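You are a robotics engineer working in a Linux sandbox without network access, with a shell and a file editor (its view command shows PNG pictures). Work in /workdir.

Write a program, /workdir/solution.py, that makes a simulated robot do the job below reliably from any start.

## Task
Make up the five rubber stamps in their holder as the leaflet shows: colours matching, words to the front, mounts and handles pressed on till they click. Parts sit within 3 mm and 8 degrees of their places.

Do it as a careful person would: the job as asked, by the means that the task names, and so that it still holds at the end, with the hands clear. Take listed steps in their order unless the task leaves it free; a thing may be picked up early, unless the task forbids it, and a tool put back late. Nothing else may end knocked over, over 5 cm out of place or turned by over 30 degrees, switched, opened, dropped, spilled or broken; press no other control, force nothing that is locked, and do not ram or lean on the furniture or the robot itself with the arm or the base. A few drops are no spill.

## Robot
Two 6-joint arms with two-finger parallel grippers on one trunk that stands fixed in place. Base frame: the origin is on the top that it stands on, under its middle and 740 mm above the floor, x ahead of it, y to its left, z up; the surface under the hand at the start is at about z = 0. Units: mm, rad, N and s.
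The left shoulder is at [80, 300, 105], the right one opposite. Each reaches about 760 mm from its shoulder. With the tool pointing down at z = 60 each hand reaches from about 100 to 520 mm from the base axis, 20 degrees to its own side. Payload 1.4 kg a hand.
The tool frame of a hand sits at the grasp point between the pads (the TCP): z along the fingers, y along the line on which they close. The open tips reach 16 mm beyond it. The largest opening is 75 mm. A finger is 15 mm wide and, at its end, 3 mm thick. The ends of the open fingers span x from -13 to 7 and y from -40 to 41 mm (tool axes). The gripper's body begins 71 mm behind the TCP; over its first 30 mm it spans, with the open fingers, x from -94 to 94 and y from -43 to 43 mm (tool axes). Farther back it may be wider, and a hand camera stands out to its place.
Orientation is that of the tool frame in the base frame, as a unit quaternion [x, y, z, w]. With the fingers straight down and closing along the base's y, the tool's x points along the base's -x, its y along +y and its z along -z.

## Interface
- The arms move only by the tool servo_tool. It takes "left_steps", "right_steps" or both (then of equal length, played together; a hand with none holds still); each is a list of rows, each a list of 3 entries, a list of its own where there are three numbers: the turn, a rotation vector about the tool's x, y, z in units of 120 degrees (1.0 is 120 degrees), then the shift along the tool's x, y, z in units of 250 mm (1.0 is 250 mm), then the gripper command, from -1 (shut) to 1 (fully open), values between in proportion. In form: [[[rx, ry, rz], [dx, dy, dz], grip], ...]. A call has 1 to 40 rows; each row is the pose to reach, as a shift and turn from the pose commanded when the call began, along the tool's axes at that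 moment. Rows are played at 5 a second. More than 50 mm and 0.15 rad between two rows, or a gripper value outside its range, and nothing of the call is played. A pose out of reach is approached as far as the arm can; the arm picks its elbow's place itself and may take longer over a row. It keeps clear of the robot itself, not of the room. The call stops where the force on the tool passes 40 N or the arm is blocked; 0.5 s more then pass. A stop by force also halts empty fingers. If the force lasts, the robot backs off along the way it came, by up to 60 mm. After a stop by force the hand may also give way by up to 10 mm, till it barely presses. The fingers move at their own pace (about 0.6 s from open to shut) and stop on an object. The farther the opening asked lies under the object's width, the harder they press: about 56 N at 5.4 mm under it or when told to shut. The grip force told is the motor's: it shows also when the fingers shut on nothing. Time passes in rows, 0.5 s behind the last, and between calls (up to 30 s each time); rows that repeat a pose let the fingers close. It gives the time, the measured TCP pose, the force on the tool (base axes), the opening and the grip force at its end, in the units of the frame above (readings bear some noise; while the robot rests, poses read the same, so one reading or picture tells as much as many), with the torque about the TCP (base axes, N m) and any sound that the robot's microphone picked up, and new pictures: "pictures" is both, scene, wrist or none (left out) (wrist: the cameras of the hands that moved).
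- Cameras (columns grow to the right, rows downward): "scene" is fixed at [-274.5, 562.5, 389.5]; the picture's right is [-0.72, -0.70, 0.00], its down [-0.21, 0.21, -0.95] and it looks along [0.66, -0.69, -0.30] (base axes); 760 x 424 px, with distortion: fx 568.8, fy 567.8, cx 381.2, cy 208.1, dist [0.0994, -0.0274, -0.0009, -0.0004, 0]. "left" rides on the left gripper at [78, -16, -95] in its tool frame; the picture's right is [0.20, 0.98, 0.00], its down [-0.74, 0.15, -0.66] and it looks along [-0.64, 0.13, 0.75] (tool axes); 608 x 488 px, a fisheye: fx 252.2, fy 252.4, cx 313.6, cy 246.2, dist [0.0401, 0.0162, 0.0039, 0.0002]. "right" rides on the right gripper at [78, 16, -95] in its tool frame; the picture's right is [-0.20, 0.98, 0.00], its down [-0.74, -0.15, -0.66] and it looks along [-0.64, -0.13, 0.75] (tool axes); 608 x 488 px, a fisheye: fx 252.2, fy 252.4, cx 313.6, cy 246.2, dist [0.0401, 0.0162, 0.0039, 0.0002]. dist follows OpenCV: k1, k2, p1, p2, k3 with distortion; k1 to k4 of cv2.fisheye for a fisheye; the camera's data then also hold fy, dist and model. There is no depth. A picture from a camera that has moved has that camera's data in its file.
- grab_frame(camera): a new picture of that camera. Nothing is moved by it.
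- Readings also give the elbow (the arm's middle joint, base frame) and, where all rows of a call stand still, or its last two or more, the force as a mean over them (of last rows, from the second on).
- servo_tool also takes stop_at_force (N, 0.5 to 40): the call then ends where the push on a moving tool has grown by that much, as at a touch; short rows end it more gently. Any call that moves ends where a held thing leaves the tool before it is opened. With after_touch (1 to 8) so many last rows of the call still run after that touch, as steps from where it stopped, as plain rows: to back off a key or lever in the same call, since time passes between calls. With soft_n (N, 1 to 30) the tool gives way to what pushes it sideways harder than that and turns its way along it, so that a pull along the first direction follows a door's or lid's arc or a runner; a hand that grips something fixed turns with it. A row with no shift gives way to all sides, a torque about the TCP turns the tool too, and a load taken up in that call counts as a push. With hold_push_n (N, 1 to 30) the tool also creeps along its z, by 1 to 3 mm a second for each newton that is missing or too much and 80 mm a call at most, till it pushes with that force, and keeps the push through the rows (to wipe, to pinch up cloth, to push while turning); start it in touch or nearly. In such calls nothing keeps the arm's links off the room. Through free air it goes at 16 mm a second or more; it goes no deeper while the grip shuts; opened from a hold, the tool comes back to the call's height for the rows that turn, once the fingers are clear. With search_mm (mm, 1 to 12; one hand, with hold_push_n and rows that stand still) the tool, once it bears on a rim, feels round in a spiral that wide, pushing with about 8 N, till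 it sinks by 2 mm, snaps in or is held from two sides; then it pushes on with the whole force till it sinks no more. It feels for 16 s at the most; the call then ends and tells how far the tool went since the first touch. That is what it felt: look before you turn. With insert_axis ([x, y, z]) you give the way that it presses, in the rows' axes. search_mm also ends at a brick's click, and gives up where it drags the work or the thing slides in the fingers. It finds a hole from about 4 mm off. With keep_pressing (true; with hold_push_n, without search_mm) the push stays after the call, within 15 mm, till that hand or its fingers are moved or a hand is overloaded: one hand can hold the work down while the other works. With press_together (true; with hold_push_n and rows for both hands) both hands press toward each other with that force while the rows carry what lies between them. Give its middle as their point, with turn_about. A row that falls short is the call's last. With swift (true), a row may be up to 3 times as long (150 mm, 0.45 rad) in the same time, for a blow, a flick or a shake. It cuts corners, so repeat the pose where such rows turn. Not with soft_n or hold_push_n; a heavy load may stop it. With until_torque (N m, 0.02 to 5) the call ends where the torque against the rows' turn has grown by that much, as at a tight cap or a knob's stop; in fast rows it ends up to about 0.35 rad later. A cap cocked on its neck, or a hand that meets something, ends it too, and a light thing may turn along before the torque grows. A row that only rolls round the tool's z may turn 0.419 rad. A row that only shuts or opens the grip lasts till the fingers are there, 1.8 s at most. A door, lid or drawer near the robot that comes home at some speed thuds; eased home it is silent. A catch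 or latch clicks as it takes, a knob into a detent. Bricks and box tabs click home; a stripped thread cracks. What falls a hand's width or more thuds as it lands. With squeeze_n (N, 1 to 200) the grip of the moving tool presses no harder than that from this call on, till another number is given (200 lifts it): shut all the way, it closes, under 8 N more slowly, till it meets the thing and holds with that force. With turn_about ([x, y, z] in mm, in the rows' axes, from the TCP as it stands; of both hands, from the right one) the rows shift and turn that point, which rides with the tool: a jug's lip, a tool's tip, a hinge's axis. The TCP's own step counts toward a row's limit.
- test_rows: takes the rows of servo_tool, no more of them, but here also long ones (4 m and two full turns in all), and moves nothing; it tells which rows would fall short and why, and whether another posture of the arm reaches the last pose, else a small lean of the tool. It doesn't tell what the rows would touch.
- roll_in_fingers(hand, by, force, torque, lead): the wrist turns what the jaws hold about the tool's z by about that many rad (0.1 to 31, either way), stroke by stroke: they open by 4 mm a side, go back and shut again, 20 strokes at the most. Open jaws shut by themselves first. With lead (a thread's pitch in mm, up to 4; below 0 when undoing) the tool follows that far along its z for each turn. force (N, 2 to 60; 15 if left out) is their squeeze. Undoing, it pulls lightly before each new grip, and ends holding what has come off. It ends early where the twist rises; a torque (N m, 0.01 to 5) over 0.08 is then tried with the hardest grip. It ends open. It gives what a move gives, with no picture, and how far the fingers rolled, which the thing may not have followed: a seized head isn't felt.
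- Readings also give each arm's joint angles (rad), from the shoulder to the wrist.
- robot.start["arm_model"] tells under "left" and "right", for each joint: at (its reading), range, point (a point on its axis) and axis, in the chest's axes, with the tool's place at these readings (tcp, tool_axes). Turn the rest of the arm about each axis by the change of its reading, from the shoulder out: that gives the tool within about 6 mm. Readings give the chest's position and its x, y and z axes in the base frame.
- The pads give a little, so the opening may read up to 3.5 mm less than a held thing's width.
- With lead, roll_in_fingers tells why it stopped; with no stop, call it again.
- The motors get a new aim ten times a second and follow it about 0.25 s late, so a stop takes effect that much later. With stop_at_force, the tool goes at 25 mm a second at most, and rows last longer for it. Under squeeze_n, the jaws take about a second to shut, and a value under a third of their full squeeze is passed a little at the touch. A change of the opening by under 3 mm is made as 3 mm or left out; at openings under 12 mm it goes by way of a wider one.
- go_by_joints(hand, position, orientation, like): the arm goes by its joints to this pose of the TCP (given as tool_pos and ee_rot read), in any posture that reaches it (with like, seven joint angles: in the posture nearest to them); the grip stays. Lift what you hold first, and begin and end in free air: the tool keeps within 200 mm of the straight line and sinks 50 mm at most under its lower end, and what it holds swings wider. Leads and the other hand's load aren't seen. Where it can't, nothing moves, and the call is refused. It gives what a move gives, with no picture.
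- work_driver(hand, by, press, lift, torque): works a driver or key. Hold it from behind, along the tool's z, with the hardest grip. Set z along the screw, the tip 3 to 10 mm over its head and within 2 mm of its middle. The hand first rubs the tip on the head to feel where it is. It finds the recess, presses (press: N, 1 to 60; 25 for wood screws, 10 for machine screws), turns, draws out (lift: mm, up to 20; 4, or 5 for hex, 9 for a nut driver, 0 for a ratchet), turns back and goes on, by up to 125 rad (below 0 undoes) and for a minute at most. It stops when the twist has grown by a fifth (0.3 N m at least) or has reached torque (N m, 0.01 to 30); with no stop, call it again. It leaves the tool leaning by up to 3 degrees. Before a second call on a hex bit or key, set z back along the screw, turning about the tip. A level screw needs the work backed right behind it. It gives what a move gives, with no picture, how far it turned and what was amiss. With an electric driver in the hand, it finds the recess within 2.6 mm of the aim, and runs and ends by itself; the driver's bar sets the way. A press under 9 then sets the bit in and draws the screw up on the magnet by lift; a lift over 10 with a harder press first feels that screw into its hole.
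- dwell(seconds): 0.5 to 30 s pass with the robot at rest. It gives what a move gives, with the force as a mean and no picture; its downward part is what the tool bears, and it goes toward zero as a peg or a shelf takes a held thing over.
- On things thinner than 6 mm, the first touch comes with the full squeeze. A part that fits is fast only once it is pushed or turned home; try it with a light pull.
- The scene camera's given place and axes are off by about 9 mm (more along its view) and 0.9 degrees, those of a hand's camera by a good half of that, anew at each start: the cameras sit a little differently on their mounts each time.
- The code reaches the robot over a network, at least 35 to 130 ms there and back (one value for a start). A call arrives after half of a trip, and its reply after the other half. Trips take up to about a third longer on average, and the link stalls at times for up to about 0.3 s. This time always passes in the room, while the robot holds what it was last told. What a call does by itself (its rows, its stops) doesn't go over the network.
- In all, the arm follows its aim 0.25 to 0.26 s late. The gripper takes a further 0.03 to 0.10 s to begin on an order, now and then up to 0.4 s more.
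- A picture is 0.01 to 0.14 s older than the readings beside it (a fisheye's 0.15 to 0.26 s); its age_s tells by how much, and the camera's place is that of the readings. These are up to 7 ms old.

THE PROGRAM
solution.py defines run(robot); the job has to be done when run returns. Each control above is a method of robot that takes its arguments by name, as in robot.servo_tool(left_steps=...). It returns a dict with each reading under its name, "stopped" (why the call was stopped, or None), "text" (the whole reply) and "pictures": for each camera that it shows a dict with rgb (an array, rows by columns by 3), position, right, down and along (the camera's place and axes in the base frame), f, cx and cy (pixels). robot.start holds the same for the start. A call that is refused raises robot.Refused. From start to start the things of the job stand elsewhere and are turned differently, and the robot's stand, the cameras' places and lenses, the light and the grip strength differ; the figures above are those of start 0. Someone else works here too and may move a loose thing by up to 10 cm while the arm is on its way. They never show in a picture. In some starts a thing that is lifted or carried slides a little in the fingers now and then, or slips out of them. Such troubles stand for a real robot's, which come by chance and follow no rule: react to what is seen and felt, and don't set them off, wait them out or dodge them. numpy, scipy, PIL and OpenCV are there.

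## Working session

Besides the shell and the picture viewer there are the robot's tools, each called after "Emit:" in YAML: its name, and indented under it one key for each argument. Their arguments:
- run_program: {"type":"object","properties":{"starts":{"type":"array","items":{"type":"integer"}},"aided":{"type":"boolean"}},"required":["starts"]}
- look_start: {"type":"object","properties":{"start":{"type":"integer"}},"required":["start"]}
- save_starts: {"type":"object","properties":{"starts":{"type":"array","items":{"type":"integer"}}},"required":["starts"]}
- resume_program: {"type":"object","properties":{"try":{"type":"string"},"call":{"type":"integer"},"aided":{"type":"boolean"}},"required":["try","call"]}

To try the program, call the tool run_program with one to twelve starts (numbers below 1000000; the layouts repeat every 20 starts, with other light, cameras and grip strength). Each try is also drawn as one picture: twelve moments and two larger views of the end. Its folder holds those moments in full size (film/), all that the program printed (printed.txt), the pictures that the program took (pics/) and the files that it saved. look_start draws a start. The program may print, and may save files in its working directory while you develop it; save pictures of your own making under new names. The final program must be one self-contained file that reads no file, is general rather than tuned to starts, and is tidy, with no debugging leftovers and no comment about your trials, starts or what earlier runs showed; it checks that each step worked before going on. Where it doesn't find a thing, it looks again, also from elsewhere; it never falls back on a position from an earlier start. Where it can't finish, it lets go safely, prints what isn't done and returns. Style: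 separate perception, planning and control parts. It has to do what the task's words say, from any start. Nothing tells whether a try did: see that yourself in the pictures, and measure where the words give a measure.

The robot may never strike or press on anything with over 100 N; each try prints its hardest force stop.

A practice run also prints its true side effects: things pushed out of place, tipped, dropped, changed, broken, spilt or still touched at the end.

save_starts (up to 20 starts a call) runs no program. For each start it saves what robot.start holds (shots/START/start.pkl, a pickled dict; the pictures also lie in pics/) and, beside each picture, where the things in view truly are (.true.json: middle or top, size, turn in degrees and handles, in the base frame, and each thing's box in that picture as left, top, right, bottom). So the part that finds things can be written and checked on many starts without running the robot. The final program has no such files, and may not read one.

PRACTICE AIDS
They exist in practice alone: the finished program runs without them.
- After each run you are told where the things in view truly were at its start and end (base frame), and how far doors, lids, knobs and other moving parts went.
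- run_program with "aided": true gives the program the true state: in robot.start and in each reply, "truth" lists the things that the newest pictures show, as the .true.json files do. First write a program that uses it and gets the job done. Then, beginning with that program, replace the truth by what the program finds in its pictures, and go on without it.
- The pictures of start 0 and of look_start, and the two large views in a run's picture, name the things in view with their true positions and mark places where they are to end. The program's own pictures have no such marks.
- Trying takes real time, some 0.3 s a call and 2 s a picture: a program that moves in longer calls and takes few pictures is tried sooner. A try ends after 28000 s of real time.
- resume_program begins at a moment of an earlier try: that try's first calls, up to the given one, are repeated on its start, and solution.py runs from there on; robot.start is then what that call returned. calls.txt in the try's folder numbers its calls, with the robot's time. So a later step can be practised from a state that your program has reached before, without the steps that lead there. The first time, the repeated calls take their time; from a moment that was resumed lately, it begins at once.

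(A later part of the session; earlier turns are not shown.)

```bash
cd /workdir; cat src/f_perception.py | sed -n 1,330p
```

```text
# ======================================================================================
# Perception: finding and following the things
# ======================================================================================

Sighting = namedtuple('Sighting', 'picture pose score')
NO_BOXES = Boxes([])
# The share of a thing's edges that has to be found; in deep shadow fewer of them show.
MATCH_SHARE, DIM_SHARE = 0.6, 0.45
# With less support than this from a look over the table, a find may be a mistake.
FIRM_SUPPORT = 40.0
# Nothing is looked for far behind the robot or on the foot of its post.
TABLE_REAR, POST_RADIUS = -220.0, 58.0
# Where bare table is expected round a thing that lies on it.
SURROUNDINGS = (turn(Z, np.arange(0, 360, 15) * DEG)[:, None, :3, 0] * np.c_[[40, 60, 80]]).reshape(-1, 3)
# How a thing may have moved on the table, and between the fingers.
NUDGE = spread((0.4, 0.4, 0), (0, 0, 0.15))
SHOVE = spread((5, 5, 0), (0, 0, 2))
GRIP_PLAY = spread((0.4, 1.5, 0.4), (1.5, 0.5, 2.0))
CREEP = spread(0.07, 0.15)
SLIDE = spread((3.5, 0.7, 3.5), (1.5, 7, 1.5))
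POCKET_SHIFT = spread((0.6, 0.6, 0), (0, 0, 0.6))
TUMBLE = spread(3.5, 7)


def make_things():
    things = [Thing('holder', None, holder_shape()), Thing('rack', None, rack_shape()), Thing('leaflet', None, leaflet_shape())]
    for kind, make_shape in (('die', die_shape), ('mount', mount_shape), ('handle', HandleShape)):
        things += [Thing(kind, colour, make_shape(colour)) for colour in COLOURS]
    return things


class Perception:
    """Brings the world up to date with the pictures."""

    def __init__(self, world):
        self.world = world
        self.holder, self.rack, self.leaflet, *self.parts = world.things
        self.finger_fits = dict.fromkeys(SIDES, 0)

    def take(self, side, data, opening):
        """Make a picture ready; the first ones of a camera also show how it sits on its hand."""
        picture = Picture(data)
        picture.side, picture.joints = side, inverse(side, picture.read_pose @ inv(camera_mount(side)))
        self.world.set_joints(side, picture.joints)
        if self.finger_fits[side] < 10 and opening > 70:
            self.finger_fits[side] += self.fit_fingers(picture, finger_shape(opening))
        picture.mask_fingers(self.world.mount(side), opening)
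        picture.relate_to_table(self.camera(picture), Boxes(self.world.boxes()))
        return picture

    def camera(self, picture):
        self.world.set_joints(picture.side, picture.joints)
        return self.world.camera_frame(picture.side).pose

    def predictor(self, picture, of):
        self.world.set_joints(picture.side, picture.joints)
        return lambda: self.world.frame(of).seen_from(self.world.camera_frame(picture.side))

    def blockers(self, picture, thing):
        to_camera = inv(self.camera(picture))
        return Boxes([(to_camera @ pose, half) for pose, half in self.world.boxes([thing])])

    def fit_fingers(self, picture, shape):
        predict = self.predictor(picture, picture.side)
        frame = predict()
        pose, covariance = frame.pose, self.world.uncertainty(frame)
        if not self.finger_fits[picture.side]:
            pose = search_pose(picture, shape, pose, 1.5 * covariance, NO_BOXES, picture.usable, 2000)
        fit = fit_edges(picture, shape, pose, (frame.pose, covariance), NO_BOXES)
        return bool(fit and fit.matched > 0.75 * fit.seen and self.world.correct(predict, fit.pose, fit.rows, fit.values, 30))

    # ---- things whose place is known ----

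    def follow(self, picture, thing, share=MATCH_SHARE):
        """Refine a known thing. Above zero if it is there, below if it is not, zero if that can't be told."""
        predict = self.predictor(picture, thing)
        frame, blockers = predict(), self.blockers(picture, thing)
        covariance = self.world.uncertainty(frame)
        if len(visible_edges(picture, thing.shape, frame.pose, blockers)[1]) < max(12, len(thing.shape.edges) // 12):
            return 0.0
        doubt = np.sqrt(np.trace(covariance[:3, :3]) + 400 * np.trace(covariance[3:, 3:]))
        blur = doubt * picture.focal[0] / norm(frame.pose[:3, 3])
        starts = [frame.pose]
        if blur > 2.5:
            starts.append(search_pose(picture, thing.shape, frame.pose, 1.5 * covariance, blockers, picture.usable,
                                      int(np.clip(60 * blur, 200, 1200))))
        fits = [fit_edges(picture, thing.shape, start, (frame.pose, covariance), blockers, (3, 2, 2)) for start in starts]
        fit = max(filter(None, fits), key=lambda fit: fit.matched - MATCH_SHARE * fit.seen, default=None)
        if not fit:
            return 0.0
        support = fit.matched - share * fit.seen
        if support > 0 and self.world.correct(predict, fit.pose, fit.rows, fit.values, 30):
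            return support
        return min(support, -1.0)

    def follow_all(self, picture, first=(), leave_out=()):
        """Follow everything near the camera; the big things come first, as they fix the arm best."""
        eye = self.camera(picture)[:3, 3]
        near = [thing for thing in self.world.things if thing.known and thing not in (*first, *leave_out)
                and norm(self.world.pose(thing)[:3, 3] - eye) < (350 if thing in self.parts else 650)]
        seen = {}
        for thing in [*first, *near]:
            seen[thing] = self.follow(picture, thing)
            if seen[thing] < 0 and thing in first:
                seen[thing] = self.follow_loosely(picture, thing, SHOVE * (thing.parent is None))
            if seen[thing] < 0 and thing in first and thing.sure:
                seen[thing] = self.follow(picture, thing, DIM_SHARE)
        return seen

    def follow_loosely(self, picture, thing, freedom):
        """Follow a thing that may have moved by so much along its parent's axes, with less trust in the arm."""
        before = self.world.save()
        self.world.unsettle(thing, freedom)
        self.world.loosen((picture.side, 'play'), 9 * World.ARM_ERRORS['play'])
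        support = self.follow(picture, thing)
        if support <= 0:
            self.world.restore(before)
        return support

    def follow_held(self, picture, part, creep):
        """Follow a part in the fingers. It counts as having slid only if that suits the picture far better, or alone."""
        before = self.world.save()
        self.world.unsettle(part, SLIDE)
        slid, after_slide = self.follow(picture, part), self.world.save()
        self.world.restore(before)
        self.world.unsettle(part, creep)
        firm = self.follow(picture, part)
        is_far_better = slid > 0 and firm < min(slid / 2 - 2, slid - 8)
        if firm < 0 and not is_far_better:
            firm = self.follow(picture, part, DIM_SHARE)
        if is_far_better or firm <= 0 < slid:
            self.world.restore(after_slide)
            return slid
        return firm

    def centre_in_hand(self, part, hold):
        """The fingers bring what they shut on to their middle and square to their pads."""
        middle = KNOB_MIDDLE if part.kind == 'handle' else part.shape.boxes[0][0][:3, 3]
        now = self.world.local_pose(part) @ shift(*middle)
        across = inv(hold)[1, :3] if part.kind == 'handle' else np.eye(3)[np.abs(now[1, :3]).argmax()]
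        across = now[:3, :3] @ across * np.sign(now[1, :3] @ across)
        square = make_pose(from_twist(np.r_[0, 0, 0, np.cross(across, Y)])[:3, :3] @ now[:3, :3], now[:3, 3] * (1, 0, 1))
        rows = np.diag([0, 1 / 0.7, 0, 1 / DEG, 0, 1 / DEG]) @ np.kron(np.eye(2), square[:3, :3])
        self.world.correct(lambda: self.world.frame(part).then(shift(*middle)).seen_from(self.world.frame(part.parent)),
                           square, rows, np.zeros(6))

    def lettering(self, picture, thing):
        """For an upright die or mount: above zero if its word is seen at its front, below if at its back."""
        pose = self.world.pose(thing)
        if thing.kind not in ('die', 'mount') or pose[2, 2] < 0.9:
            return 0.0
        return float(np.clip(word_side(picture, thing, inv(self.camera(picture)) @ pose), -2, 2))

    def is_holder_there(self, picture, part):
        """Follow the holder with what is in it; whether they are where a part in the hand is being taken."""
        self.world.unsettle(self.holder, NUDGE)
        seen = self.follow_all(picture, [self.holder], [part])
        return seen[self.holder] > 0 or sum(seen.get(thing, 0) for thing in self.world.with_riders(self.holder)) > 5

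    def is_gone(self, picture, thing):
        """Whether neither the edges nor the colours of a thing are where they should be."""
        return self.colours_agree(picture, thing) < -0.05 and self.follow(picture, thing, DIM_SHARE) < 0

    def has_entered(self, picture, part, onto, goal):
        """Whether the part in the hand is straight on its peg or in its hole. The arm is loaded, so nothing is learnt."""
        before = self.world.save()
        self.follow_all(picture, [self.holder], [part])
        is_held = self.follow_held(picture, part, 25 * CREEP) >= 0
        entered = is_held and sits_in(part, self.world.local_pose_in(part, onto), goal, 4.5)
        self.world.restore(before)
        return entered

    def is_seated(self, picture, part, seat):
        """Whether a part is seen in its seat, level and with its word to the front."""
        seen = self.follow_all(picture, [self.holder, part])
        if seen[part] <= 0 or not sits_in(part, self.world.local_pose(part), seat) or self.lettering(picture, part) < -0.2:
            return False
        level = seat @ turn(Z, heading(inv(seat) @ self.world.local_pose(part)))
        rows = np.diag([1 / 0.6, 1 / 0.6, 1 / 0.3, 2 / DEG, 2 / DEG, 0])
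        return self.world.correct(lambda: self.world.frame(part).seen_from(self.world.frame(part.parent)),
                                  level, rows, np.zeros(6))

    def confirm(self, thing, pictures):
        """Make sure of a loose thing in close pictures, searching round its last place if need be."""
        picture, around = pictures[-1], self.world.middle(thing)
        seen = self.follow_all(picture, [self.holder] if thing is self.holder else [self.holder, thing])
        if thing.sure and seen[thing] > 0 and self.lettering(picture, thing) > -0.2:
            return True
        if thing.parent is self.rack:
            if seen[thing] <= 0 and self.find(self.rack, [picture], self.world.middle(self.rack), 140):
                seen[thing] = self.follow(picture, thing)
            thing.sure = seen[thing] > 0
        else:
            thing.sure = False
        if not (thing.sure or thing.tumbled):
            thing.sure = self.find(thing, [picture], around, 160) > 0 and self.bears_out(picture, thing)
        if not thing.sure and thing in self.parts and len(pictures) > 1:
            before = self.world.save()
            self.find_fallen(thing, pictures[-3:], around)
            self.find(thing, pictures[-3:], around, 160, any_way_up=True)
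            if sum(self.bears_out(picture, thing) for picture in pictures[-3:]) < 2:
                self.world.restore(before)
            else:
                thing.sure, thing.tumbled = True, True
        return thing.sure

    def bears_out(self, picture, thing):
        """Whether a close picture shows a thing's edges, and not another part's colour in place of its own."""
        agreement = self.colours_agree(picture, thing)
        rivals = (self.colours_agree(picture, thing, repainted=colour) for colour in COLOURS[:4])
        if thing in self.parts and agreement < max(rivals) - 0.25:
            return False
        return self.follow(picture, thing, DIM_SHARE if agreement > 0.3 else MATCH_SHARE) > 0

    def doubt(self, thing):
        """Forget where a thing is, and also whatever it may have been mixed up with."""
        for other in self.parts:
            if not other.sure and (other.colour == thing.colour or other.kind == thing.kind == 'mount'):
                self.world.forget(other)
        self.world.forget(thing)
        if thing.kind == 'handle':
            self.rack.sure = False

    def colours_agree(self, picture, thing, pose=None, repainted=None):
        """How well the picture has a thing's colours where it should be, from -1 to 1. A mount's label counts double."""
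        pose = inv(self.camera(picture)) @ (self.world.pose(thing) if pose is None else pose)
        point, area, material = thing.shape.surface(inv(pose)[:3, 3])
        if thing in self.parts:
            own = material == MATERIALS.index(thing.paint)
            area, material = area * (1 + own[:, None]), np.where(own, MATERIALS.index(repainted or thing.paint), material)
        mask = ~self.blockers(picture, thing).hide(np.zeros(3), transform(pose, point))
        if not mask.any():
            return 0.0
        in_sight = select(Patches(point, area, material), mask)
        return float(colour_score(picture, in_sight, pose[None], picture.unclaimed)[0] * mask.mean())

    def spills_over(self, picture, thing, pose=None):
        """How far a part's colour goes on round it, from 0 to 1, as it does on a wall or a sheet of paper."""
        if thing not in self.parts:
            return 0.0
        middle = transform(self.world.pose(thing) if pose is None else pose, centre_of(thing.shape))
        ring = middle + 48 * turn(Z, np.arange(0, 360, 15) * DEG)[:, :3, 0]
        pixels = picture.project(transform(inv(self.camera(picture)), ring))
        alike = np.maximum(evidence(sample(picture.colour, pixels), MATERIALS.index(thing.paint)), 0)
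        return float((alike * sample(picture.unclaimed, pixels)).mean())

    def off_table(self, pictures, thing, pose=None):
        """From 0, where the pictures show bare table round a thing, to 1, where they show none, as beyond its edge."""
        middle = transform(self.world.pose(thing) if pose is None else pose, centre_of(thing.shape))
        spots, things = middle * (1, 1, 0) + SURROUNDINGS, Boxes(self.world.boxes())
        bare, seen = 3, 6
        for picture in pictures:
            camera = self.camera(picture)
            pixels = picture.project(transform(inv(camera), spots))
            in_sight = sample(picture.unclaimed, pixels) * ~things.hide(camera[:3, 3], spots)
            bare += in_sight @ (evidence(sample(picture.colour, pixels), MATERIALS.index('table')) > 0)
            seen += in_sight.sum()
        return float(np.clip((0.28 - bare / seen) / 0.16, 0, 1))

    def keep_best(self, attempts, pictures, thing):
        """Of several ways to place a thing, keep the one that all pictures bear out best; returns how well, or zero."""
        before, outcomes = self.world.save(), []
        for attempt in attempts:
            attempt()
            support = sum(self.follow(picture, each) for each in self.world.with_riders(thing) for picture in pictures)
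            support += sum(10 * self.colours_agree(picture, thing) - 15 * self.spills_over(picture, thing)
                           + 3 * self.lettering(picture, thing) for picture in pictures)
            outcomes.append((support - FIRM_SUPPORT * self.off_table(pictures, thing), self.world.save()))
            self.world.restore(before)
        support, after = max(outcomes, key=lambda outcome: outcome[0], default=(0, before))
        if support < 3:
            return 0.0
        self.world.restore(after)
        thing.support = support
        return support

    # ---- things that have to be found ----

    def claim_known(self, picture, except_for=()):
        to_camera = inv(self.camera(picture))
        picture.unclaimed = picture.usable.copy()
        for thing in self.world.things:
            if thing.known and thing is not self.leaflet and thing not in except_for:
                picture.claim(thing.shape, to_camera @ self.world.pose(thing))

    def likely_spots(self, picture, thing, around, radius):
        """Spots on the table where the picture has a blot of the thing's colours and size, and how clear each is."""
        camera, small = self.camera(picture), thing in self.parts
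        step, window = (4, 5) if small else (12, 3)
        offsets = np.arange(-radius - 40, radius + 40, step)
        spots = np.dstack(np.meshgrid(around[0] + offsets, around[1] + offsets, 12.0))
        pixels = picture.project(transform(inv(camera), spots))
        colours, unclaimed = sample(picture.colour, pixels), sample(picture.unclaimed, pixels)
        blot = likeness(colours, thing) * unclaimed
        if thing.kind == 'mount':
            blot = cv2.morphologyEx(blot, cv2.MORPH_CLOSE, np.ones((3, 3)))
        elif thing.paint == 'white':
            # Under glare the table looks white too, but it has no edges or lettering.
            detail = sample(cv2.morphologyEx(picture.rgb[..., 2], cv2.MORPH_GRADIENT, np.ones((3, 3))), pixels)
            blot *= np.clip(cv2.dilate(detail, np.ones((7, 7))) / 12 - 1, 0, 1)
        strength = cv2.blur(blot, (window, window))
        if small:
            strength -= cv2.blur(blot, (25, 25))
        bare = cv2.blur(np.maximum(evidence(colours, 0), 0) * unclaimed, (21, 21))
        keep = (strength > 0.25) & (bare > 0.1) & (norm(spots[..., :2] - around[:2], axis=-1) < radius)
        keep &= (norm(spots - camera[:3, 3], axis=-1) < 700) & (spots[..., 0] > TABLE_REAR)
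        if small:
            keep &= strength >= cv2.dilate(strength, np.ones((7, 7))) - 0.25
            keep &= np.min([norm(spots - base, axis=-1) for base in ARM_BASE.values()], axis=0) < 700
            keep &= norm(spots, axis=-1) > POST_RADIUS
            keep[1::2] = keep[:, 1::2] = False
        spots, strength = spots[keep], strength[keep]
        if self.leaflet.known:
            stand = Boxes([(self.world.pose(self.leaflet) @ box, half) for box, half in self.leaflet.shape.boxes])
            strength = strength * ~stand.hide(camera[:3, 3], spots)
        order = np.argsort(-strength)[:120 if small else 400]
        order = order[strength[order] > 0]
        return spots[order] * (1, 1, 0), strength[order]

    def sight(self, picture, thing, around, radius, resting):
        """The best matches for a thing that lies in one of the resting poses within a radius of a spot."""
        spots, strength = self.likely_spots(picture, thing, around, radius)
        if not len(spots):
            return []
        headings = turn(Z, np.arange(0, 360, 20 if thing in self.parts else 6) * DEG)
        poses = (make_pose(position=spots)[:, None, None] @ headings[:, None] @ np.array(resting)).reshape(-1, 4, 4)
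        patches = select(thing.shape.patches, slice(None, None, 1 + len(thing.shape.patches.point) // 80))
        to_camera = inv(self.camera(picture))
        scores = np.concatenate([colour_score(picture, patches, to_camera @ some, picture.unclaimed)
                                 for some in np.array_split(poses, 1 + len(poses) // 2000)])
```

```bash
cd /workdir; cat src/f_perception.py | sed -n 330,591p
```

```text
                                 for some in np.array_split(poses, 1 + len(poses) // 2000)])
        scores += 0.5 * np.repeat(strength - strength.max(), len(poses) // len(spots)) * (thing in self.parts)
        sightings, centres = [], transform(poses, centre_of(thing.shape)[None])[:, 0]
        floor = max(0.05, scores.max() - 0.3)
        while len(sightings) < 3 + len(resting) and scores.max() > floor:
            best = scores.argmax()
            twins = poses[best] @ turn(Z, np.arange(0, 360, {'die': 90, 'rack': 180}.get(thing.kind, 360)) * DEG)
            guesses = twins[:2] if thing.kind == 'die' and poses[best][2, 2] > 0.9 else twins[:1]
            sightings.append(max((self.examine(picture, thing, guess) for guess in guesses), key=lambda sighting: sighting.score))
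            alike = (poses[:, None, :3, :3] * twins[:, :3, :3]).sum((2, 3)).max(1) > 1 + 2 * np.cos(50 * DEG)
            scores[alike & (norm(centres - centres[best], axis=1) < (25 if thing in self.parts else 50))] = -1
        return sightings

    def examine(self, picture, thing, pose):
        """Fit a thing near a guessed pose, leaving the world as it is."""
        camera, blockers = self.camera(picture), self.blockers(picture, thing)
        guess = Frame(pose, np.zeros((6, len(self.world.state)))).seen_from(self.world.camera_frame(picture.side))
        freedom = spread((6, 6, 0.3), (0.2, 0.2, 10 if thing in self.parts else 3))
        covariance = self.world.uncertainty(guess) + in_own_axes(pose, freedom)
        samples = 200 if thing in self.parts else 700
        found = search_pose(picture, thing.shape, guess.pose, covariance, blockers, picture.unclaimed, samples)
        fit = fit_edges(picture, thing.shape, found, (guess.pose, 4 * covariance), blockers, (3, 3, 2, 2))
        if fit:
            found = fit.pose
        word = word_side(picture, thing, found) if thing.kind == 'die' and pose[2, 2] > 0.9 else 0
        if word < 0:
            found = found @ turn(Z, np.pi)
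        score = (fit.matched / (fit.seen + 8) if fit else 0) + 0.1 * min(abs(word), 2)
        score += self.colours_agree(picture, thing, camera @ found) - self.spills_over(picture, thing, camera @ found) / 2
        return Sighting(picture, camera @ found, score)

    def adopt(self, thing, sighting, resting):
        """Enter a sighted thing into the world, lying on the table."""
        picture, seen = sighting.picture, inv(self.camera(sighting.picture)) @ sighting.pose
        if thing not in self.parts and thing.known and self.world.pose(thing)[:3, 0] @ sighting.pose[:3, 0] < 0:
            sighting, seen = sighting._replace(pose=sighting.pose @ turn(Z, np.pi)), seen @ turn(Z, np.pi)
        self.world.put(thing, None, settled(thing, sighting.pose, resting), ON_TABLE)
        self.world.unsettle(thing, spread((0, 0, 0.4), (0.5, 0.5, 0)) * (thing.kind == 'handle'))
        predict = self.predictor(picture, thing)
        frame, blockers = predict(), self.blockers(picture, thing)
        fit = fit_edges(picture, thing.shape, seen, (frame.pose, self.world.uncertainty(frame)), blockers, (3, 2, 2))
        if not (fit and fit.matched > MATCH_SHARE * fit.seen and self.world.correct(predict, fit.pose, fit.rows, fit.values, 30)):
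            self.world.put(thing, None, thing.anchor, ON_TABLE / 25)

    def find(self, thing, pictures, around=WORK_CENTRE, radius=650, any_way_up=False):
        """Search the pictures for a thing that lies on the table. Returns how well it was seen, or zero."""
        resting = resting_poses(thing.kind, thing.colour)[:None if any_way_up else 1]
        for picture in pictures:
            self.claim_known(picture, self.world.with_riders(thing))
        sightings = [sighting for picture in pictures for sighting in self.sight(picture, thing, around, radius, resting)
                     if sighting.score > 0.5 and not self.is_ruled_out(thing, sighting.pose)]
        weight = 0.2 if thing in self.parts else 0.5
        sightings.sort(key=lambda sighting: 3 * self.off_table(pictures, thing, sighting.pose) - sighting.score
                       - weight * sum(self.colours_agree(picture, thing, sighting.pose) for picture in pictures))
        attempts = [partial(self.adopt, thing, sighting, resting) for sighting in sightings[:4 if thing in self.parts else 7]]
        if thing.kind == 'handle':
            attempts += [partial(self.stand_in_rack, thing, hole) for hole in self.world.free_holes()
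                         if norm((self.world.pose(self.rack) @ hole)[:2, 3] - around[:2]) < radius]
        return self.keep_best(attempts + [lambda: None] * thing.known, pictures, thing)

    def likely_centres(self, part, pictures, around):
        """Points near a spot, just over the table or a known thing, that have the part's colours in all the pictures."""
        offsets = np.arange(-200, 201, 5.0)
        points = np.stack(np.meshgrid(around[0] + offsets, around[1] + offsets, np.arange(6, 90, 6.0)), -1).reshape(-1, 3)
        strength = np.zeros(len(points))
        for picture in pictures:
            blot = likeness(picture.colour, part) * picture.unclaimed
            blot = cv2.GaussianBlur(blot, (0, 0), 6) - cv2.GaussianBlur(blot, (0, 0), 40)
            strength += sample(blot, picture.project(transform(inv(self.camera(picture)), points)))
        points, centres = points[np.argsort(-strength)[:1500]], []
        room = np.minimum(Boxes(self.world.boxes([part])).distance(points), points[:, 2])
        for point in points[(room > 2) & (room < 40)]:
            gaps = norm(np.reshape(centres, (-1, 3)) - point, axis=1)
            if len(centres) < 24 and (gaps > 6.5).all() and (gaps < 40).sum() < 9:
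                centres.append(point)
        return np.reshape(centres, (-1, 3))

    def likely_tumbles(self, part, pictures, centres):
        """The poses round these centres, any way up, in which the part best covers its colours in all the pictures."""
        views = [(picture, inv(self.camera(picture))) for picture in pictures]
        patches = select(part.shape.patches, slice(None, None, 1 + len(part.shape.patches.point) // 90))
        to_origin, round_part = shift(*-centre_of(part.shape)), part.kind == 'handle'
        marks = 20 * (Z[None] if round_part else np.eye(3))

        def rate(poses):
            return np.concatenate([sum(colour_areas(picture, patches, to_camera @ some @ to_origin, picture.unclaimed)[1]
                                       for picture, to_camera in views)
                                   for some in np.array_split(poses, 1 + len(poses) // 2000)])

        def best_unlike(poses, count, apart):
            scores, points, chosen = rate(poses), transform(poses, marks), []
            while len(chosen) < count and np.isfinite(scores).any():
                chosen.append(scores.argmax())
                scores[norm(points - points[chosen[-1]], axis=-1).max(1) < apart] = -np.inf
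            return poses[chosen]

        bearing, tilt, roll = (grid.ravel() * DEG for grid in np.meshgrid(
            np.arange(0, 360, 20), np.arange(0, 181, 22.5), 0 if round_part else np.arange(0, 360, 30)))
        turns = turn(Z, bearing) @ turn(Y, tilt) @ turn(Z, roll)
        poses = best_unlike((make_pose(position=centres)[:, None] @ turns).reshape(-1, 4, 4), 40, 12)
        random, steps = np.random.default_rng(0), np.r_[3, 3, 3, np.array([9, 9, 9 * (not round_part)]) * DEG]
        for size in (1.0, 0.7, 0.5, 0.3):
            variants = poses[:, None] @ from_twist(np.r_[np.zeros((1, 6)), random.normal(size=(49, 6)) * steps * size])
            poses = variants[np.arange(len(poses)), rate(variants.reshape(-1, 4, 4)).reshape(len(poses), -1).argmax(1)]
        return best_unlike(poses, 12, 7) @ to_origin

    def find_fallen(self, part, pictures, around):
        """Search close pictures for a part that may lie anyhow, also on or against other things."""
        for picture in pictures:
            self.claim_known(picture, [part])
        centres = self.likely_centres(part, pictures, around)
        poses = list(self.likely_tumbles(part, pictures, centres)) if len(centres) else []
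        poses += [pose @ turn(Z, np.pi) for pose in poses[:4] if part.kind != 'handle']

        def attempt(pose):
            self.world.put(part, None, pose, TUMBLE)
            return any(self.follow(picture, part) > 0 for picture in pictures[::-1])

        return self.keep_best([partial(attempt, pose) for pose in poses], pictures, part)

    def is_ruled_out(self, thing, pose):
        """Whether something else is known to be there, or the thing is known not to be."""
        middle = transform(pose, centre_of(thing.shape)[None])
        return (Boxes(self.world.boxes(self.world.with_riders(thing))).distance(middle)[0] < 4
                or any(norm(middle - spot) < 25 for spot in thing.refuted))

    def find_leaflet(self, pictures):
        """Search the table for the leaflet's print, which faces the robot."""
        bearing, distance, across = np.meshgrid(np.arange(-60, 81, 4) * DEG, np.arange(200, 800, 11.0),
                                                np.arange(-600, 501, 30.0))
        poses = (turn(Z, bearing) @ shift(distance, across) @ turn(Z, -np.pi / 2)).reshape(-1, 4, 4)
        poses = poses[norm(poses[:, :3, 3] - WORK_CENTRE, axis=1) < 480]
        views = [(picture, inv(self.camera(picture))) for picture in pictures]
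        scores = np.concatenate([sum(leaflet_score(picture, to_camera @ some, 2) for picture, to_camera in views)
                                 for some in np.array_split(poses, 20)])
        poses, random = poses[np.argsort(-scores)[:30]], np.random.default_rng(0)
        for size in (1.0, 0.5, 0.2):
            steps = from_twist(random.normal(size=(30, 6)) * (15, 5, 0, 0, 0, 2 * DEG) * size)
            poses = (poses[:, None] @ steps).reshape(-1, 4, 4)
            scores = sum(leaflet_score(picture, to_camera @ poses, 7) for picture, to_camera in views)
            poses = poses[np.argsort(-scores)[:15]]
        if scores.max() > 0.6:
            self.world.put(self.leaflet, None, poses[0], spread((5, 4, 0.3), (0.7, 0.1, 1)))

    def rows_of_knobs(self, pictures):
        """The poses of the rack at which handles of the most colours are seen over its holes."""
        step, own = 5.0, [MATERIALS.index(colour) for colour in COLOURS[:4]]
        offsets = np.arange(-500, 501, step)
        spots = np.dstack(np.meshgrid(WORK_CENTRE[0] + offsets, WORK_CENTRE[1] + offsets, 0.0))
        seen = np.zeros(spots.shape[:2] + (len(own),), np.float32)
        for picture in pictures:
            pixels = picture.project(transform(inv(self.camera(picture)), spots + Z * np.reshape((22, 40, 54), (-1, 1, 1, 1))))
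            alike = np.maximum(evidence(sample(picture.colour, pixels)[..., None, :], own).mean(0), 0)
            seen += alike * sample(picture.usable, pixels).min(0)[..., None]
        seen, turns = np.sqrt(cv2.blur(seen, (3, 3))), turn(Z, np.arange(0, 180, 2) * DEG)
        scores = np.array([np.max([cv2.warpAffine(seen, np.c_[np.eye(2), -hole[:2, 3] / step], seen.shape[:2])
                                   for hole in holes], 0).sum(-1) for holes in turns[:, None] @ RACK_HOLES])
        poses, floor = [], 0.8 * scores.max()
        while len(poses) < 3 and scores.max() > floor:
            angle, row, column = np.unravel_index(scores.argmax(), scores.shape)
            poses.append(moved(turns[angle], spots[row, column]))
            scores[:, norm(spots - spots[row, column], axis=-1) < 40] = 0
        return poses

    def stand_in_rack(self, handle, hole):
        self.world.put(handle, self.rack, hole, spread((0.6, 0.6, 0.2), (0.7, 0.7, 0.1)))

    def fill_rack(self, pose, pictures):
        """Enter the rack in a pose, and in its holes the handles that their colours give away."""
        free = [part for part in self.parts if part.kind == 'handle' and (part.parent is self.rack or not part.known)]
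        self.world.put(self.rack, None, pose, ON_TABLE / 40)
        for handle in free:
            self.world.forget(handle)
        for handle in sorted(free, key=lambda handle: handle.colour == 'white'):
            holes = np.reshape(self.world.free_holes(), (-1, 4, 4))
            scores = [colour_score(picture, handle.shape.patches, inv(self.camera(picture)) @ pose @ holes, picture.usable)
                      for picture in pictures]
            scores = np.sort(scores, axis=0)[-2:].mean(0)
            if scores.max() > 0.2:
                self.stand_in_rack(handle, holes[scores.argmax()])
                handle.sure = handle.colour != 'white'

    def find_rack(self, pictures):
        """Search for the rack by its own looks and, as glare may wash it out, by the knobs over it."""
        before, poses = self.world.save(), self.rows_of_knobs(pictures)
        if self.find(self.rack, pictures):
            poses.append(self.world.pose(self.rack))
        self.world.restore(before)
        self.rack.sure = self.keep_best([partial(self.fill_rack, pose, pictures) for pose in poses], pictures, self.rack) > 0

    def survey(self, pictures):
        """Find whatever is not yet known in pictures from all over the table."""
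        by_side = {side: [picture for picture in pictures if picture.side == side] for side in SIDES}
        if not self.holder.known and self.find(self.holder, by_side['right']):
            attempts = [partial(self.follow, picture, self.holder) for picture in by_side['left']]
            self.keep_best(attempts, by_side['left'], self.holder)
            self.holder.sure = True
        if not self.holder.known:
            return
        if not self.leaflet.known:
            self.find_leaflet(by_side['right'])
        for picture in pictures:
            picture.relate_to_table(self.camera(picture), Boxes(self.world.boxes()))
        if not self.rack.sure:
            self.find_rack(by_side['right'])
        for picture in pictures:
            self.follow_all(picture)
        sought = [part for part in self.parts if not part.known]
        self.find_clearest_first([part for part in sought if part.kind == 'mount'], pictures)
        for colour in COLOURS:
            self.find_alike([part for part in sought if part.colour == colour and part.kind != 'mount'], pictures)
        for part in sought:
            if part.support < FIRM_SUPPORT and part.colour != 'white':
                self.find_washed_out(part, pictures)

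    def find_clearest_first(self, parts, pictures):
        """Find parts that differ in little but their labels; the one that a place suits best gets it."""
        before, supports = self.world.save(), {}
        for part in parts:
            supports[part] = self.find(part, pictures, any_way_up=part.tumbled)
            self.world.restore(before)
        for part in sorted(parts, key=supports.get, reverse=True):
            self.find(part, pictures, any_way_up=part.tumbled)

    def find_alike(self, parts, pictures):
        """Find parts of one colour, which may be taken for each other, in the order that suits the pictures best."""
        before, outcomes = self.world.save(), []
        for order in permutations(parts):
            self.world.restore(before)
            outcomes.append((sum(self.find(part, pictures, any_way_up=part.tumbled) for part in order), self.world.save()))
        self.world.restore(max(outcomes, key=lambda outcome: outcome[0])[1])

    def find_washed_out(self, part, pictures):
        """A part that mirrors a window or a lamp looks white; take it to be such a thing if that is seen better."""
        before, shape, support = self.world.save(), part.shape, part.support
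        self.world.forget(part)
        part.paint, part.shape = 'white', shape.repainted(part.colour, 'white')
        if self.find(part, pictures, any_way_up=part.tumbled) > max(support, FIRM_SUPPORT / 2):
            part.paint, part.shape = part.colour, shape
        else:
            self.world.restore(before)


def sits_in(part, pose, seat, height=2.5):
    """Whether a pose of a part is that of its seat, or at most so far over it."""
    offset = inv(seat) @ pose
    return (norm(offset[:2, 3]) < 2.7 and -2.5 < offset[2, 3] < height and tilt(offset) < 4.5 * DEG
            and (part.kind == 'handle' or abs(heading(offset)) < 6 * DEG))


def settled(thing, pose, resting):
    """The resting pose on the table that is nearest to a pose."""
    rest = min(resting, key=lambda rest: abs(tilt(rest) - tilt(pose)) if thing.kind == 'handle' else -rest[2, :3] @ pose[2, :3])
    middle = centre_of(thing.shape)
    if thing.kind == 'handle':
        angle = np.arctan2(pose[1, 2], pose[0, 2])
    else:
        angle = heading(pose @ inv(rest))
    level = turn(Z, angle) @ rest
    return moved(level, (transform(pose, middle) - transform(level, middle)) * (1, 1, 0))
```

```bash
cd /workdir; cat src/i_job.py; cat dev/ed.py; cat dev/t84.py
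```

```text
# ======================================================================================
# Control: the job
# ======================================================================================

KINDS = ('die', 'mount', 'handle')
# Views over the table: bearing, radius, height and lean of the tool.
SURVEY = {
    'left': [(5, 170, 195, 22), (-30, 170, 195, 22), (-65, 170, 195, 22), (-100, 170, 195, 22), (-135, 170, 195, 22),
             (-105, 130, 140, 5), (-35, 130, 140, 5), (-60, 190, 260, 38), (10, 190, 260, 38)],
    'right': [(-60, 220, 195, 22), (-28, 220, 195, 22), (4, 220, 195, 22), (36, 220, 195, 22), (68, 220, 195, 22),
              (35, 130, 140, 5), (-35, 130, 140, 5), (0, 240, 260, 38)],
}
# How these views change from one look over the table to the next: in bearing, radius and height.
SURVEY_CHANGES = ((0, 0, 0), (-16, 70, 0), (11, 110, -20), (-26, -20, 30), (-6, 150, 0))
# For each round of tries at a seat: how far off the opening may be, and the number of tries.
SEARCH_ROUNDS = ((0.5, 4), (0.8, 6), (1.2, 9), (1.7, 14))
# How far a touch is aimed under the rim or the peg's tip, and how far under the seat a part is aimed at last.
TOUCH_DEPTH, SEATED_DEPTH = 6.5, 1.5
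# A part has gone in when it ends this far under its highest touch, and within these limits of height over its seat.
GONE_IN = {'die': (1.7, 1.5, 2.8), 'mount': (3.5, 3.3, 5.0), 'handle': (3.5, 7.3, 9.0)}


class Job:
    def __init__(self, robot):
        self.world = World(make_things(), {side: inverse(side, read_pose(robot.start, side)) for side in SIDES})
        self.perception, self.planner = Perception(self.world), Planner(self.world)
        self.arms = {side: Arm(robot, side, self.world) for side in SIDES}
        self.holder, self.rack, self.parts = self.perception.holder, self.perception.rack, self.perception.parts
        self.done, self.clicked, self.presses = set(), set(), Counter()
        self.eyes = defaultdict(partial(deque, maxlen=4))
        self.survey_changes = cycle(SURVEY_CHANGES)
        for side, arm in self.arms.items():
            self.perception.take(side, robot.start['pictures'][side], arm.width)

    # ---- getting about ----

    def refresh(self):
        """Return from older pictures to the arms as they stand now."""
        for side, arm in self.arms.items():
            self.world.set_joints(side, arm.joints)

    def follow_route(self, arm, joints):
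        """Go to these readings if a clear path leads there; returns whether one does."""
        self.refresh()
        route = self.planner.route(arm.side, joints, arm.width) if joint_room(joints) > 0.01 else None
        for via in () if route is None else route:
            arm.trail.append(arm.joints)
            arm.swing(via)
        return route is not None

    def park(self, arm):
        """Take an arm out of the way. An empty hand that is cornered backs out along the way it came."""
        parked = parked_joints(arm.side)
        while np.abs(arm.joints - parked).max() > 0.1 and not self.follow_route(arm, parked):
            if not arm.trail or arm.least_width is not None:
                raise Setback('there is no clear path')
            arm.swing(arm.trail.pop())
        arm.trail.clear()

    def swing(self, arm, joints):
        """Go to these readings with the other arm out of the way, by way of the parked pose if need be."""
        self.park(self.arms[other_side(arm.side)])
        if self.follow_route(arm, joints):
            return
        with suppress(Setback):
            self.park(arm)
        if not self.follow_route(arm, joints):
            self.world.barred[arm.side].append(joints)
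            raise Setback('there is no clear path')

    def travel(self, arm, pose):
        self.swing(arm, self.world.joints_for(arm.side, pose))

    def draw_in(self):
        """Before anything is known of the table, bring both hands in towards their bases."""
        for side, arm in self.arms.items():
            pose = polar_pose(side, arm.joints[0] / DEG, PARKED[side][1] + 20, max(arm.reading[2, 3], 140), 20)
            with suppress(Setback):
                arm.swing(inverse(side, pose))

    # ---- looking ----

    def look(self, arm):
        return self.perception.take(arm.side, arm.snapshot(), arm.width)

    def survey(self):
        """Look over the whole table with both wrists for whatever is not known, from other places each time."""
        pictures, (offset, outward, up) = [], next(self.survey_changes)
        for side, arm in self.arms.items():
            for bearing, radius, height, lean in SURVEY[side]:
                joints = inverse(side, polar_pose(side, bearing + offset, radius + outward, height + up, lean))
                if self.planner.is_roomy(side, joints[None])[0]:
                    with suppress(Setback):
                        self.swing(arm, joints)
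                        pictures.append(self.look(arm))
        self.perception.survey(pictures)
        self.refresh()

    def view(self, spot, leave_out, tried):
        """Take a close picture of a spot from a side not yet tried."""
        choice = self.planner.viewpoint(spot, leave_out, tried)
        if choice is None:
            raise Setback('there is no place to look from')
        arm = self.arms[choice[0]]
        self.travel(arm, choice[1])
        tried.append(self.world.camera_frame(arm.side).pose[:3, 3])
        return self.look(arm)

    def look_closely(self, thing):
        """Whether a thing is made out from near by, from some side that it has not just been seen from in vain."""
        pictures = []
        for _ in range(4):
            with suppress(Setback):
                pictures.append(self.view(self.world.middle(thing), self.world.with_riders(thing), self.eyes[thing]))
                if self.perception.confirm(thing, pictures):
                    return True
        return False

    def locate(self, thing):
        """Make sure of where a loose thing lies; where it is not, the whole table is looked over anew."""
        for _ in range(3):
            if not thing.known:
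                self.survey()
            if thing.known:
                spot = self.world.middle(thing)
                if self.look_closely(thing):
                    return
            thing.refuted = (*thing.refuted, spot) if thing.known else ()
            self.perception.doubt(thing)
        raise NotFound(f'the {thing.name} is not to be found')

    # ---- taking and setting down ----

    def pick(self, part):
        """Take a part; returns the transfer that it is held for."""
        for _ in range(4):
            if not part.sure:
                self.locate(part)
            transfer, planned_for = self.planner.transfer(part), self.world.pose(part)
            if transfer is None:
                part.sure = False
                raise Setback('no hand can take it')
            self.eyes[part].clear()
            arm = self.arms[transfer.side]
            self.travel(arm, approach(planned_for @ transfer.hold, PICK_RISE)[0])
            self.world.unsettle(part, NUDGE * (part.parent is None))
            if self.perception.confirm(part, [self.look(arm)]):
                change = to_twist(inv(planned_for) @ self.world.pose(part))
                if norm(change[:3]) < 8 and norm(change[3:]) < 8 * DEG:
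                    self.grip(arm, part, transfer.hold, transfer.width)
                    self.lift(arm, PICK_RISE)
                    return transfer
        raise Setback('it is not where it was seen')

    def grip(self, arm, part, hold, width):
        """From hovering over a part, go down round it and shut the fingers."""
        def tool():
            return self.world.pose(part) @ hold

        arm.opening = min(width + PICK_GAP, MAX_OPENING)
        arm.glide(moved(tool(), Z * (PICK_RISE + 4)))
        arm.descend(tool(), PICK_RISE + 2, PICK_RISE - 2)
        if self.perception.follow_all(self.look(arm), [part])[part] < 0:
            part.sure = False
            raise Setback('it has moved')
        is_round = arm.come_down_to(tool(), PICK_RISE) < 2.2
        if is_round:
            arm.set_opening(0)
        if not (is_round and -4 < arm.width - width < 2):
            part.sure = False
            self.planner.failed_grasps.append(tool())
            raise Setback('the fingers did not close on it as they should' if is_round else 'the fingers did not get round it')
        self.world.hand_over(part, arm.side)
        self.world.unsettle(part, GRIP_PLAY)
        self.perception.centre_in_hand(part, hold)
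        arm.least_width = arm.width - 6

    def lift(self, arm, rise):
        hover, above, _ = approach(arm.pose(), rise)
        arm.glide(above, 4)
        arm.glide(hover)

    def let_go(self, arm, part, onto, pose, rise):
        """Open the fingers on a part that rests in a pose, and draw them clear."""
        arm.least_width = None
        self.world.put(part, onto, pose, spread((4, 4, 0.1), (0.1, 0.1, 3)) if onto is None else spread(0.7, 1.5))
        arm.set_opening(arm.width + 1 + RELEASE_GAP)
        self.lift(arm, rise)
        arm.set_opening(MAX_OPENING)

    def check_hold(self, arm, part, onto, creep=CREEP):
        """See how a part sits in the fingers now, and where the thing under it is."""
        picture = self.look(arm)
        if self.perception.follow_held(picture, part, creep) < 0:
            raise Setback('it sits askew in the fingers')
        if not self.perception.is_holder_there(picture, part) and onto is not None:
            self.holder.sure = False
            raise Setback('the holder is not where it was')
        if onto is not None and self.perception.lettering(picture, part) < -1:
            raise Setback('its word is at the back')
        if onto in self.done - self.clicked and self.perception.is_gone(picture, onto):
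            self.done.remove(onto)
            self.lose(onto)
            raise Setback(f'the {onto.name} is not in its place')

    def set_down(self, arm, part, goal):
        """Put the part in the hand on the table."""
        def tool():
            return goal @ inv(self.world.local_pose(part))

        self.travel(arm, approach(tool(), PICK_RISE)[0])
        with suppress(Setback):
            self.check_hold(arm, part, None)
        arm.glide(moved(tool(), Z * PICK_RISE))
        arm.descend(tool(), 10, 6)
        arm.descend(tool(), 10, -SEATED_DEPTH, bearing_on=True)
        usual = resting_poses(part.kind, part.colour)[0]
        part.tumbled = abs(tilt(goal) - tilt(usual)) > 3 * DEG
        part.sure = not part.tumbled
        pose = self.world.pose(part)
        self.let_go(arm, part, None, pose if part.tumbled else settled(part, pose, [usual]), PICK_RISE)

    # ---- seating ----

    def seat(self, arm, part, onto, goal):
        """Lower the part in the hand into its pocket, onto its peg or into its hole, by light touches."""
        depth, rim, (drop, lowest, highest) = SEAT_DEPTH[part.kind], 0, GONE_IN[part.kind]

        def tool(spot=(0, 0)):
            return self.world.pose(onto) @ goal @ shift(*spot) @ inv(self.world.local_pose(part))

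        def offset():
            return (inv(goal) @ self.world.local_pose_in(part, onto))[:3, 3]

        def touch(spot):
            # A part that meets the rim too high is farther along the line of sight than it was seen.
            eye = transform(inv(self.world.pose(onto) @ goal), self.world.camera_frame(arm.side).pose[:3, 3])
            lead = eye * (1, 1, 0) / norm(eye) * 1.5 * np.clip(rim - depth, 0, 3)
            arm.descend(tool(spot + lead[:2]), depth + 3, depth - TOUCH_DEPTH, bearing_on=True)
            return offset() - lead

        def has_entered():
            arm.lower(depth - TOUCH_DEPTH + SEATED_DEPTH)
            if offset()[2] > 4:
                arm.lower(5)
            return self.perception.has_entered(self.look(arm), part, onto, goal)

        self.travel(arm, approach(tool(), depth + 10)[0])
        self.check_hold(arm, part, onto)
        arm.glide(moved(tool(), Z * (depth + 10)))
        # A handle that is held from the side may swing in the fingers under many touches, so it gets fewer.
        is_shaky = part.kind == 'handle' and self.world.local_pose(part)[2, 2] > -np.cos(32 * DEG)
        for number, (doubt, tries) in enumerate(SEARCH_ROUNDS[:2] if is_shaky else SEARCH_ROUNDS):
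            for _ in range(2):
                arm.descend(tool(), depth + 7, depth + 3)
            self.check_hold(arm, part, onto, CREEP * (50 if number else 1))
            search, drift = Search(doubt), np.zeros(2)
            if part.kind == 'die':
                rim = max(rim, touch((2.2, 2.2))[2])
            for count in range(tries):
                spot = search.best()
                reached = touch(spot - drift)
                if reached[2] < np.clip(rim - drop, lowest, highest):
                    if part.kind == 'die' or has_entered():
                        return
                    break
                rim = max(rim, reached[2])
                search.rule_out(reached[:2])
                drift += (reached[:2] - spot) / (count + 2)
            self.unsettle_die(part)
        raise Setback('it does not go in')

    def unsettle_die(self, part):
        """Whatever bears on a die may shift it within its pocket."""
        if part.kind != 'die':
            self.world.unsettle(self.parts[COLOURS.index(part.colour)], POCKET_SHIFT)

    def check_seated(self, picture, part):
        """Look whether a part sits in its place, from elsewhere if this picture does not show it."""
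        seat, tried = self.planner.seat_of(part)[1], []
        while not self.perception.is_seated(picture, part, seat):
            if len(tried) == 2:
                return False
            picture = self.view(self.world.middle(part), [part], tried)
        return True

    def press_again(self, part):
        """Take a seated part anew from above and press it."""
        onto, seat = self.planner.seat_of(part)
        grasp = self.planner.in_place(part)
        if grasp is None:
            raise Setback('no hand can press it')
        arm = self.arms[grasp.side]
        self.travel(arm, approach(self.world.pose(part) @ grasp.hold, PICK_RISE)[0])
        self.perception.follow_all(self.look(arm), [self.holder])
        goal = seat @ turn(Z, heading(self.world.local_pose_in(part, onto)))
        arm.clicks = 0
        self.grip(arm, part, grasp.hold, grasp.width)
        self.finish_part(arm, part, onto, goal)

    def finish_part(self, arm, part, onto, goal):
        """Press a seated part home, let go of it and check it."""
        if part.kind != 'die':
            with suppress(Setback):
                arm.press(self.world.middle(part))
            self.presses[part] += 1
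            self.unsettle_die(part)
            if arm.clicks:
                self.clicked.add(part)
                self.done.add(part)
            elif self.presses[part] < 3:
                raise Setback('it does not click')
        self.let_go(arm, part, onto, goal, SEAT_DEPTH[part.kind] + 10)
        if self.check_seated(self.look(arm), part):
            if part.kind == 'die' or self.presses[part] > 2:
                self.done.add(part)
        elif part not in self.clicked:
            self.lose(part)
            raise Setback('it is not in its place')

    def advance(self, part):
        """Take the next step with a part."""
        for thing in (self.holder, part):
            if not thing.sure:
                self.locate(thing)
        if self.planner.is_at_seat(part):
            self.world.hand_over(part, self.planner.seat_of(part)[0])
            return self.done.add(part) if part.kind == 'die' else self.press_again(part)
        transfer = self.pick(part)
        arm = self.arms[transfer.side]
        if transfer.onto is None:
            self.planner.stagings[part] += 1
            return self.set_down(arm, part, transfer.goal)
        arm.clicks = 0
        self.seat(arm, part, transfer.onto, transfer.goal)
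        self.finish_part(arm, part, transfer.onto, transfer.goal)

    # ---- when something goes wrong ----

    def lose(self, part):
        """A part is somewhere under its last known place; it may lie any way up."""
        pose = moved(self.world.pose(part), Z * min(45 - self.world.middle(part)[2], 0))
        self.world.put(part, None, pose, TUMBLE)
        part.sure, part.tumbled = False, True

    def recover(self, arm, part):
        """Leave a hand empty, open and clear of things."""
        if part.parent == arm.side and arm.width > arm.least_width:
            with suppress(Setback):
                self.lift(arm, PICK_RISE)
            with suppress(Setback):
                if not self.holder.sure:
                    self.locate(self.holder)
            for _ in range(2):
                goal = self.planner.out_of_hand(part, arm.width) if part.parent == arm.side else None
                if goal is not None:
                    with suppress(Setback):
                        self.set_down(arm, part, goal)
            part.sure = False
        if part.parent == arm.side:
            self.lose(part)
        arm.least_width = None
        if arm.opening < MAX_OPENING:
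            arm.set_opening(max(arm.opening, arm.width + RELEASE_GAP))
            with suppress(Setback):
                self.lift(arm, PICK_RISE)
            arm.set_opening(MAX_OPENING)

    # ---- the whole job ----

    def is_due(self, part):
        return part not in self.done and self.planner.seat_of(part)[0] in (self.holder, *self.done)

    def install(self, part):
        setbacks = 0
        for _ in range(12):
            if not self.is_due(part) or setbacks >= 4:
                return
            try:
                self.advance(part)
            except (Setback, ValueError) as setback:
                print(f'{part.name}: {setback}')
                setbacks += 4 if isinstance(setback, NotFound) else 1
                for arm in self.arms.values():
                    with suppress(Setback, ValueError):
                        self.recover(arm, part)
                if setbacks == 3 and not (part.sure or part.tumbled):
                    self.perception.doubt(part)

    def inspect(self):
        """Look over the finished stamps; returns the parts that are not made fast and seen in their places."""
        missing, picture = [part for part in self.parts if part not in (self.done if part.kind == 'die' else self.clicked)], None
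        for part in self.parts:
            if part.kind == 'handle' and part not in missing:
                with suppress(Setback):
                    picture = picture or self.view(self.world.middle(self.holder), self.world.with_riders(self.holder), [])
                    if self.check_seated(picture, part):
                        continue
                missing.append(part)
        return missing

    def run(self):
        self.draw_in()
        self.survey()
        for part in self.parts:
            if part.kind == 'handle' and part.known and not part.sure:
                self.look_closely(part)
        for kinds in (*zip(KINDS), KINDS):
            for part in 2 * self.parts:
                if part.kind in kinds:
                    self.install(part)
        missing = self.inspect()
        for arm in self.arms.values():
            with suppress(Setback):
                self.park(arm)
        print('Not done: ' + ', '.join(part.name for part in missing) if missing else 'All five stamps are made up.')


def run(robot):
    Job(robot).run()
def edit(p,*pairs):
    p=p if p.startswith('/') else '/workdir/src/'+p.replace('.py','')+'.py';s=open(p).read()
    for a,b in pairs:
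        assert s.count(a)==1,(p,a,s.count(a))
        s=s.replace(a,b)
    open(p,'w').write(s)
def between(p,a,b,new):
    p=p if p.startswith('/') else '/workdir/src/'+p.replace('.py','')+'.py';s=open(p).read()
    assert s.count(a)==1,(a,s.count(a));i=s.index(a);j=s.index(b,i)
    open(p,'w').write(s[:i]+new+s[j:])
from replay import *
from tsurvey import report
for run in sys.argv[1:]:
    t0=time.time();w,P,by,pics=survey_pics(run);fw=P.find_washed_out;log=[]
    def f(part,pics): s=part.support;fw(part,pics);log.append('WASH %s %.0f>%.0f'%(part.name,s,part.support))
    P.find_washed_out=f
    P.survey(pics);print(run,'%.0fs'%(time.time()-t0),re.sub(r'leaflet [^;]*;?|\[[^]]*\] ','',report(P,int(run.split('start')[1]))),log,'min',sorted((round(t.support),t.kind[0]+t.colour[0]) for t in P.parts if t.parent is None)[:2],flush=True)
```

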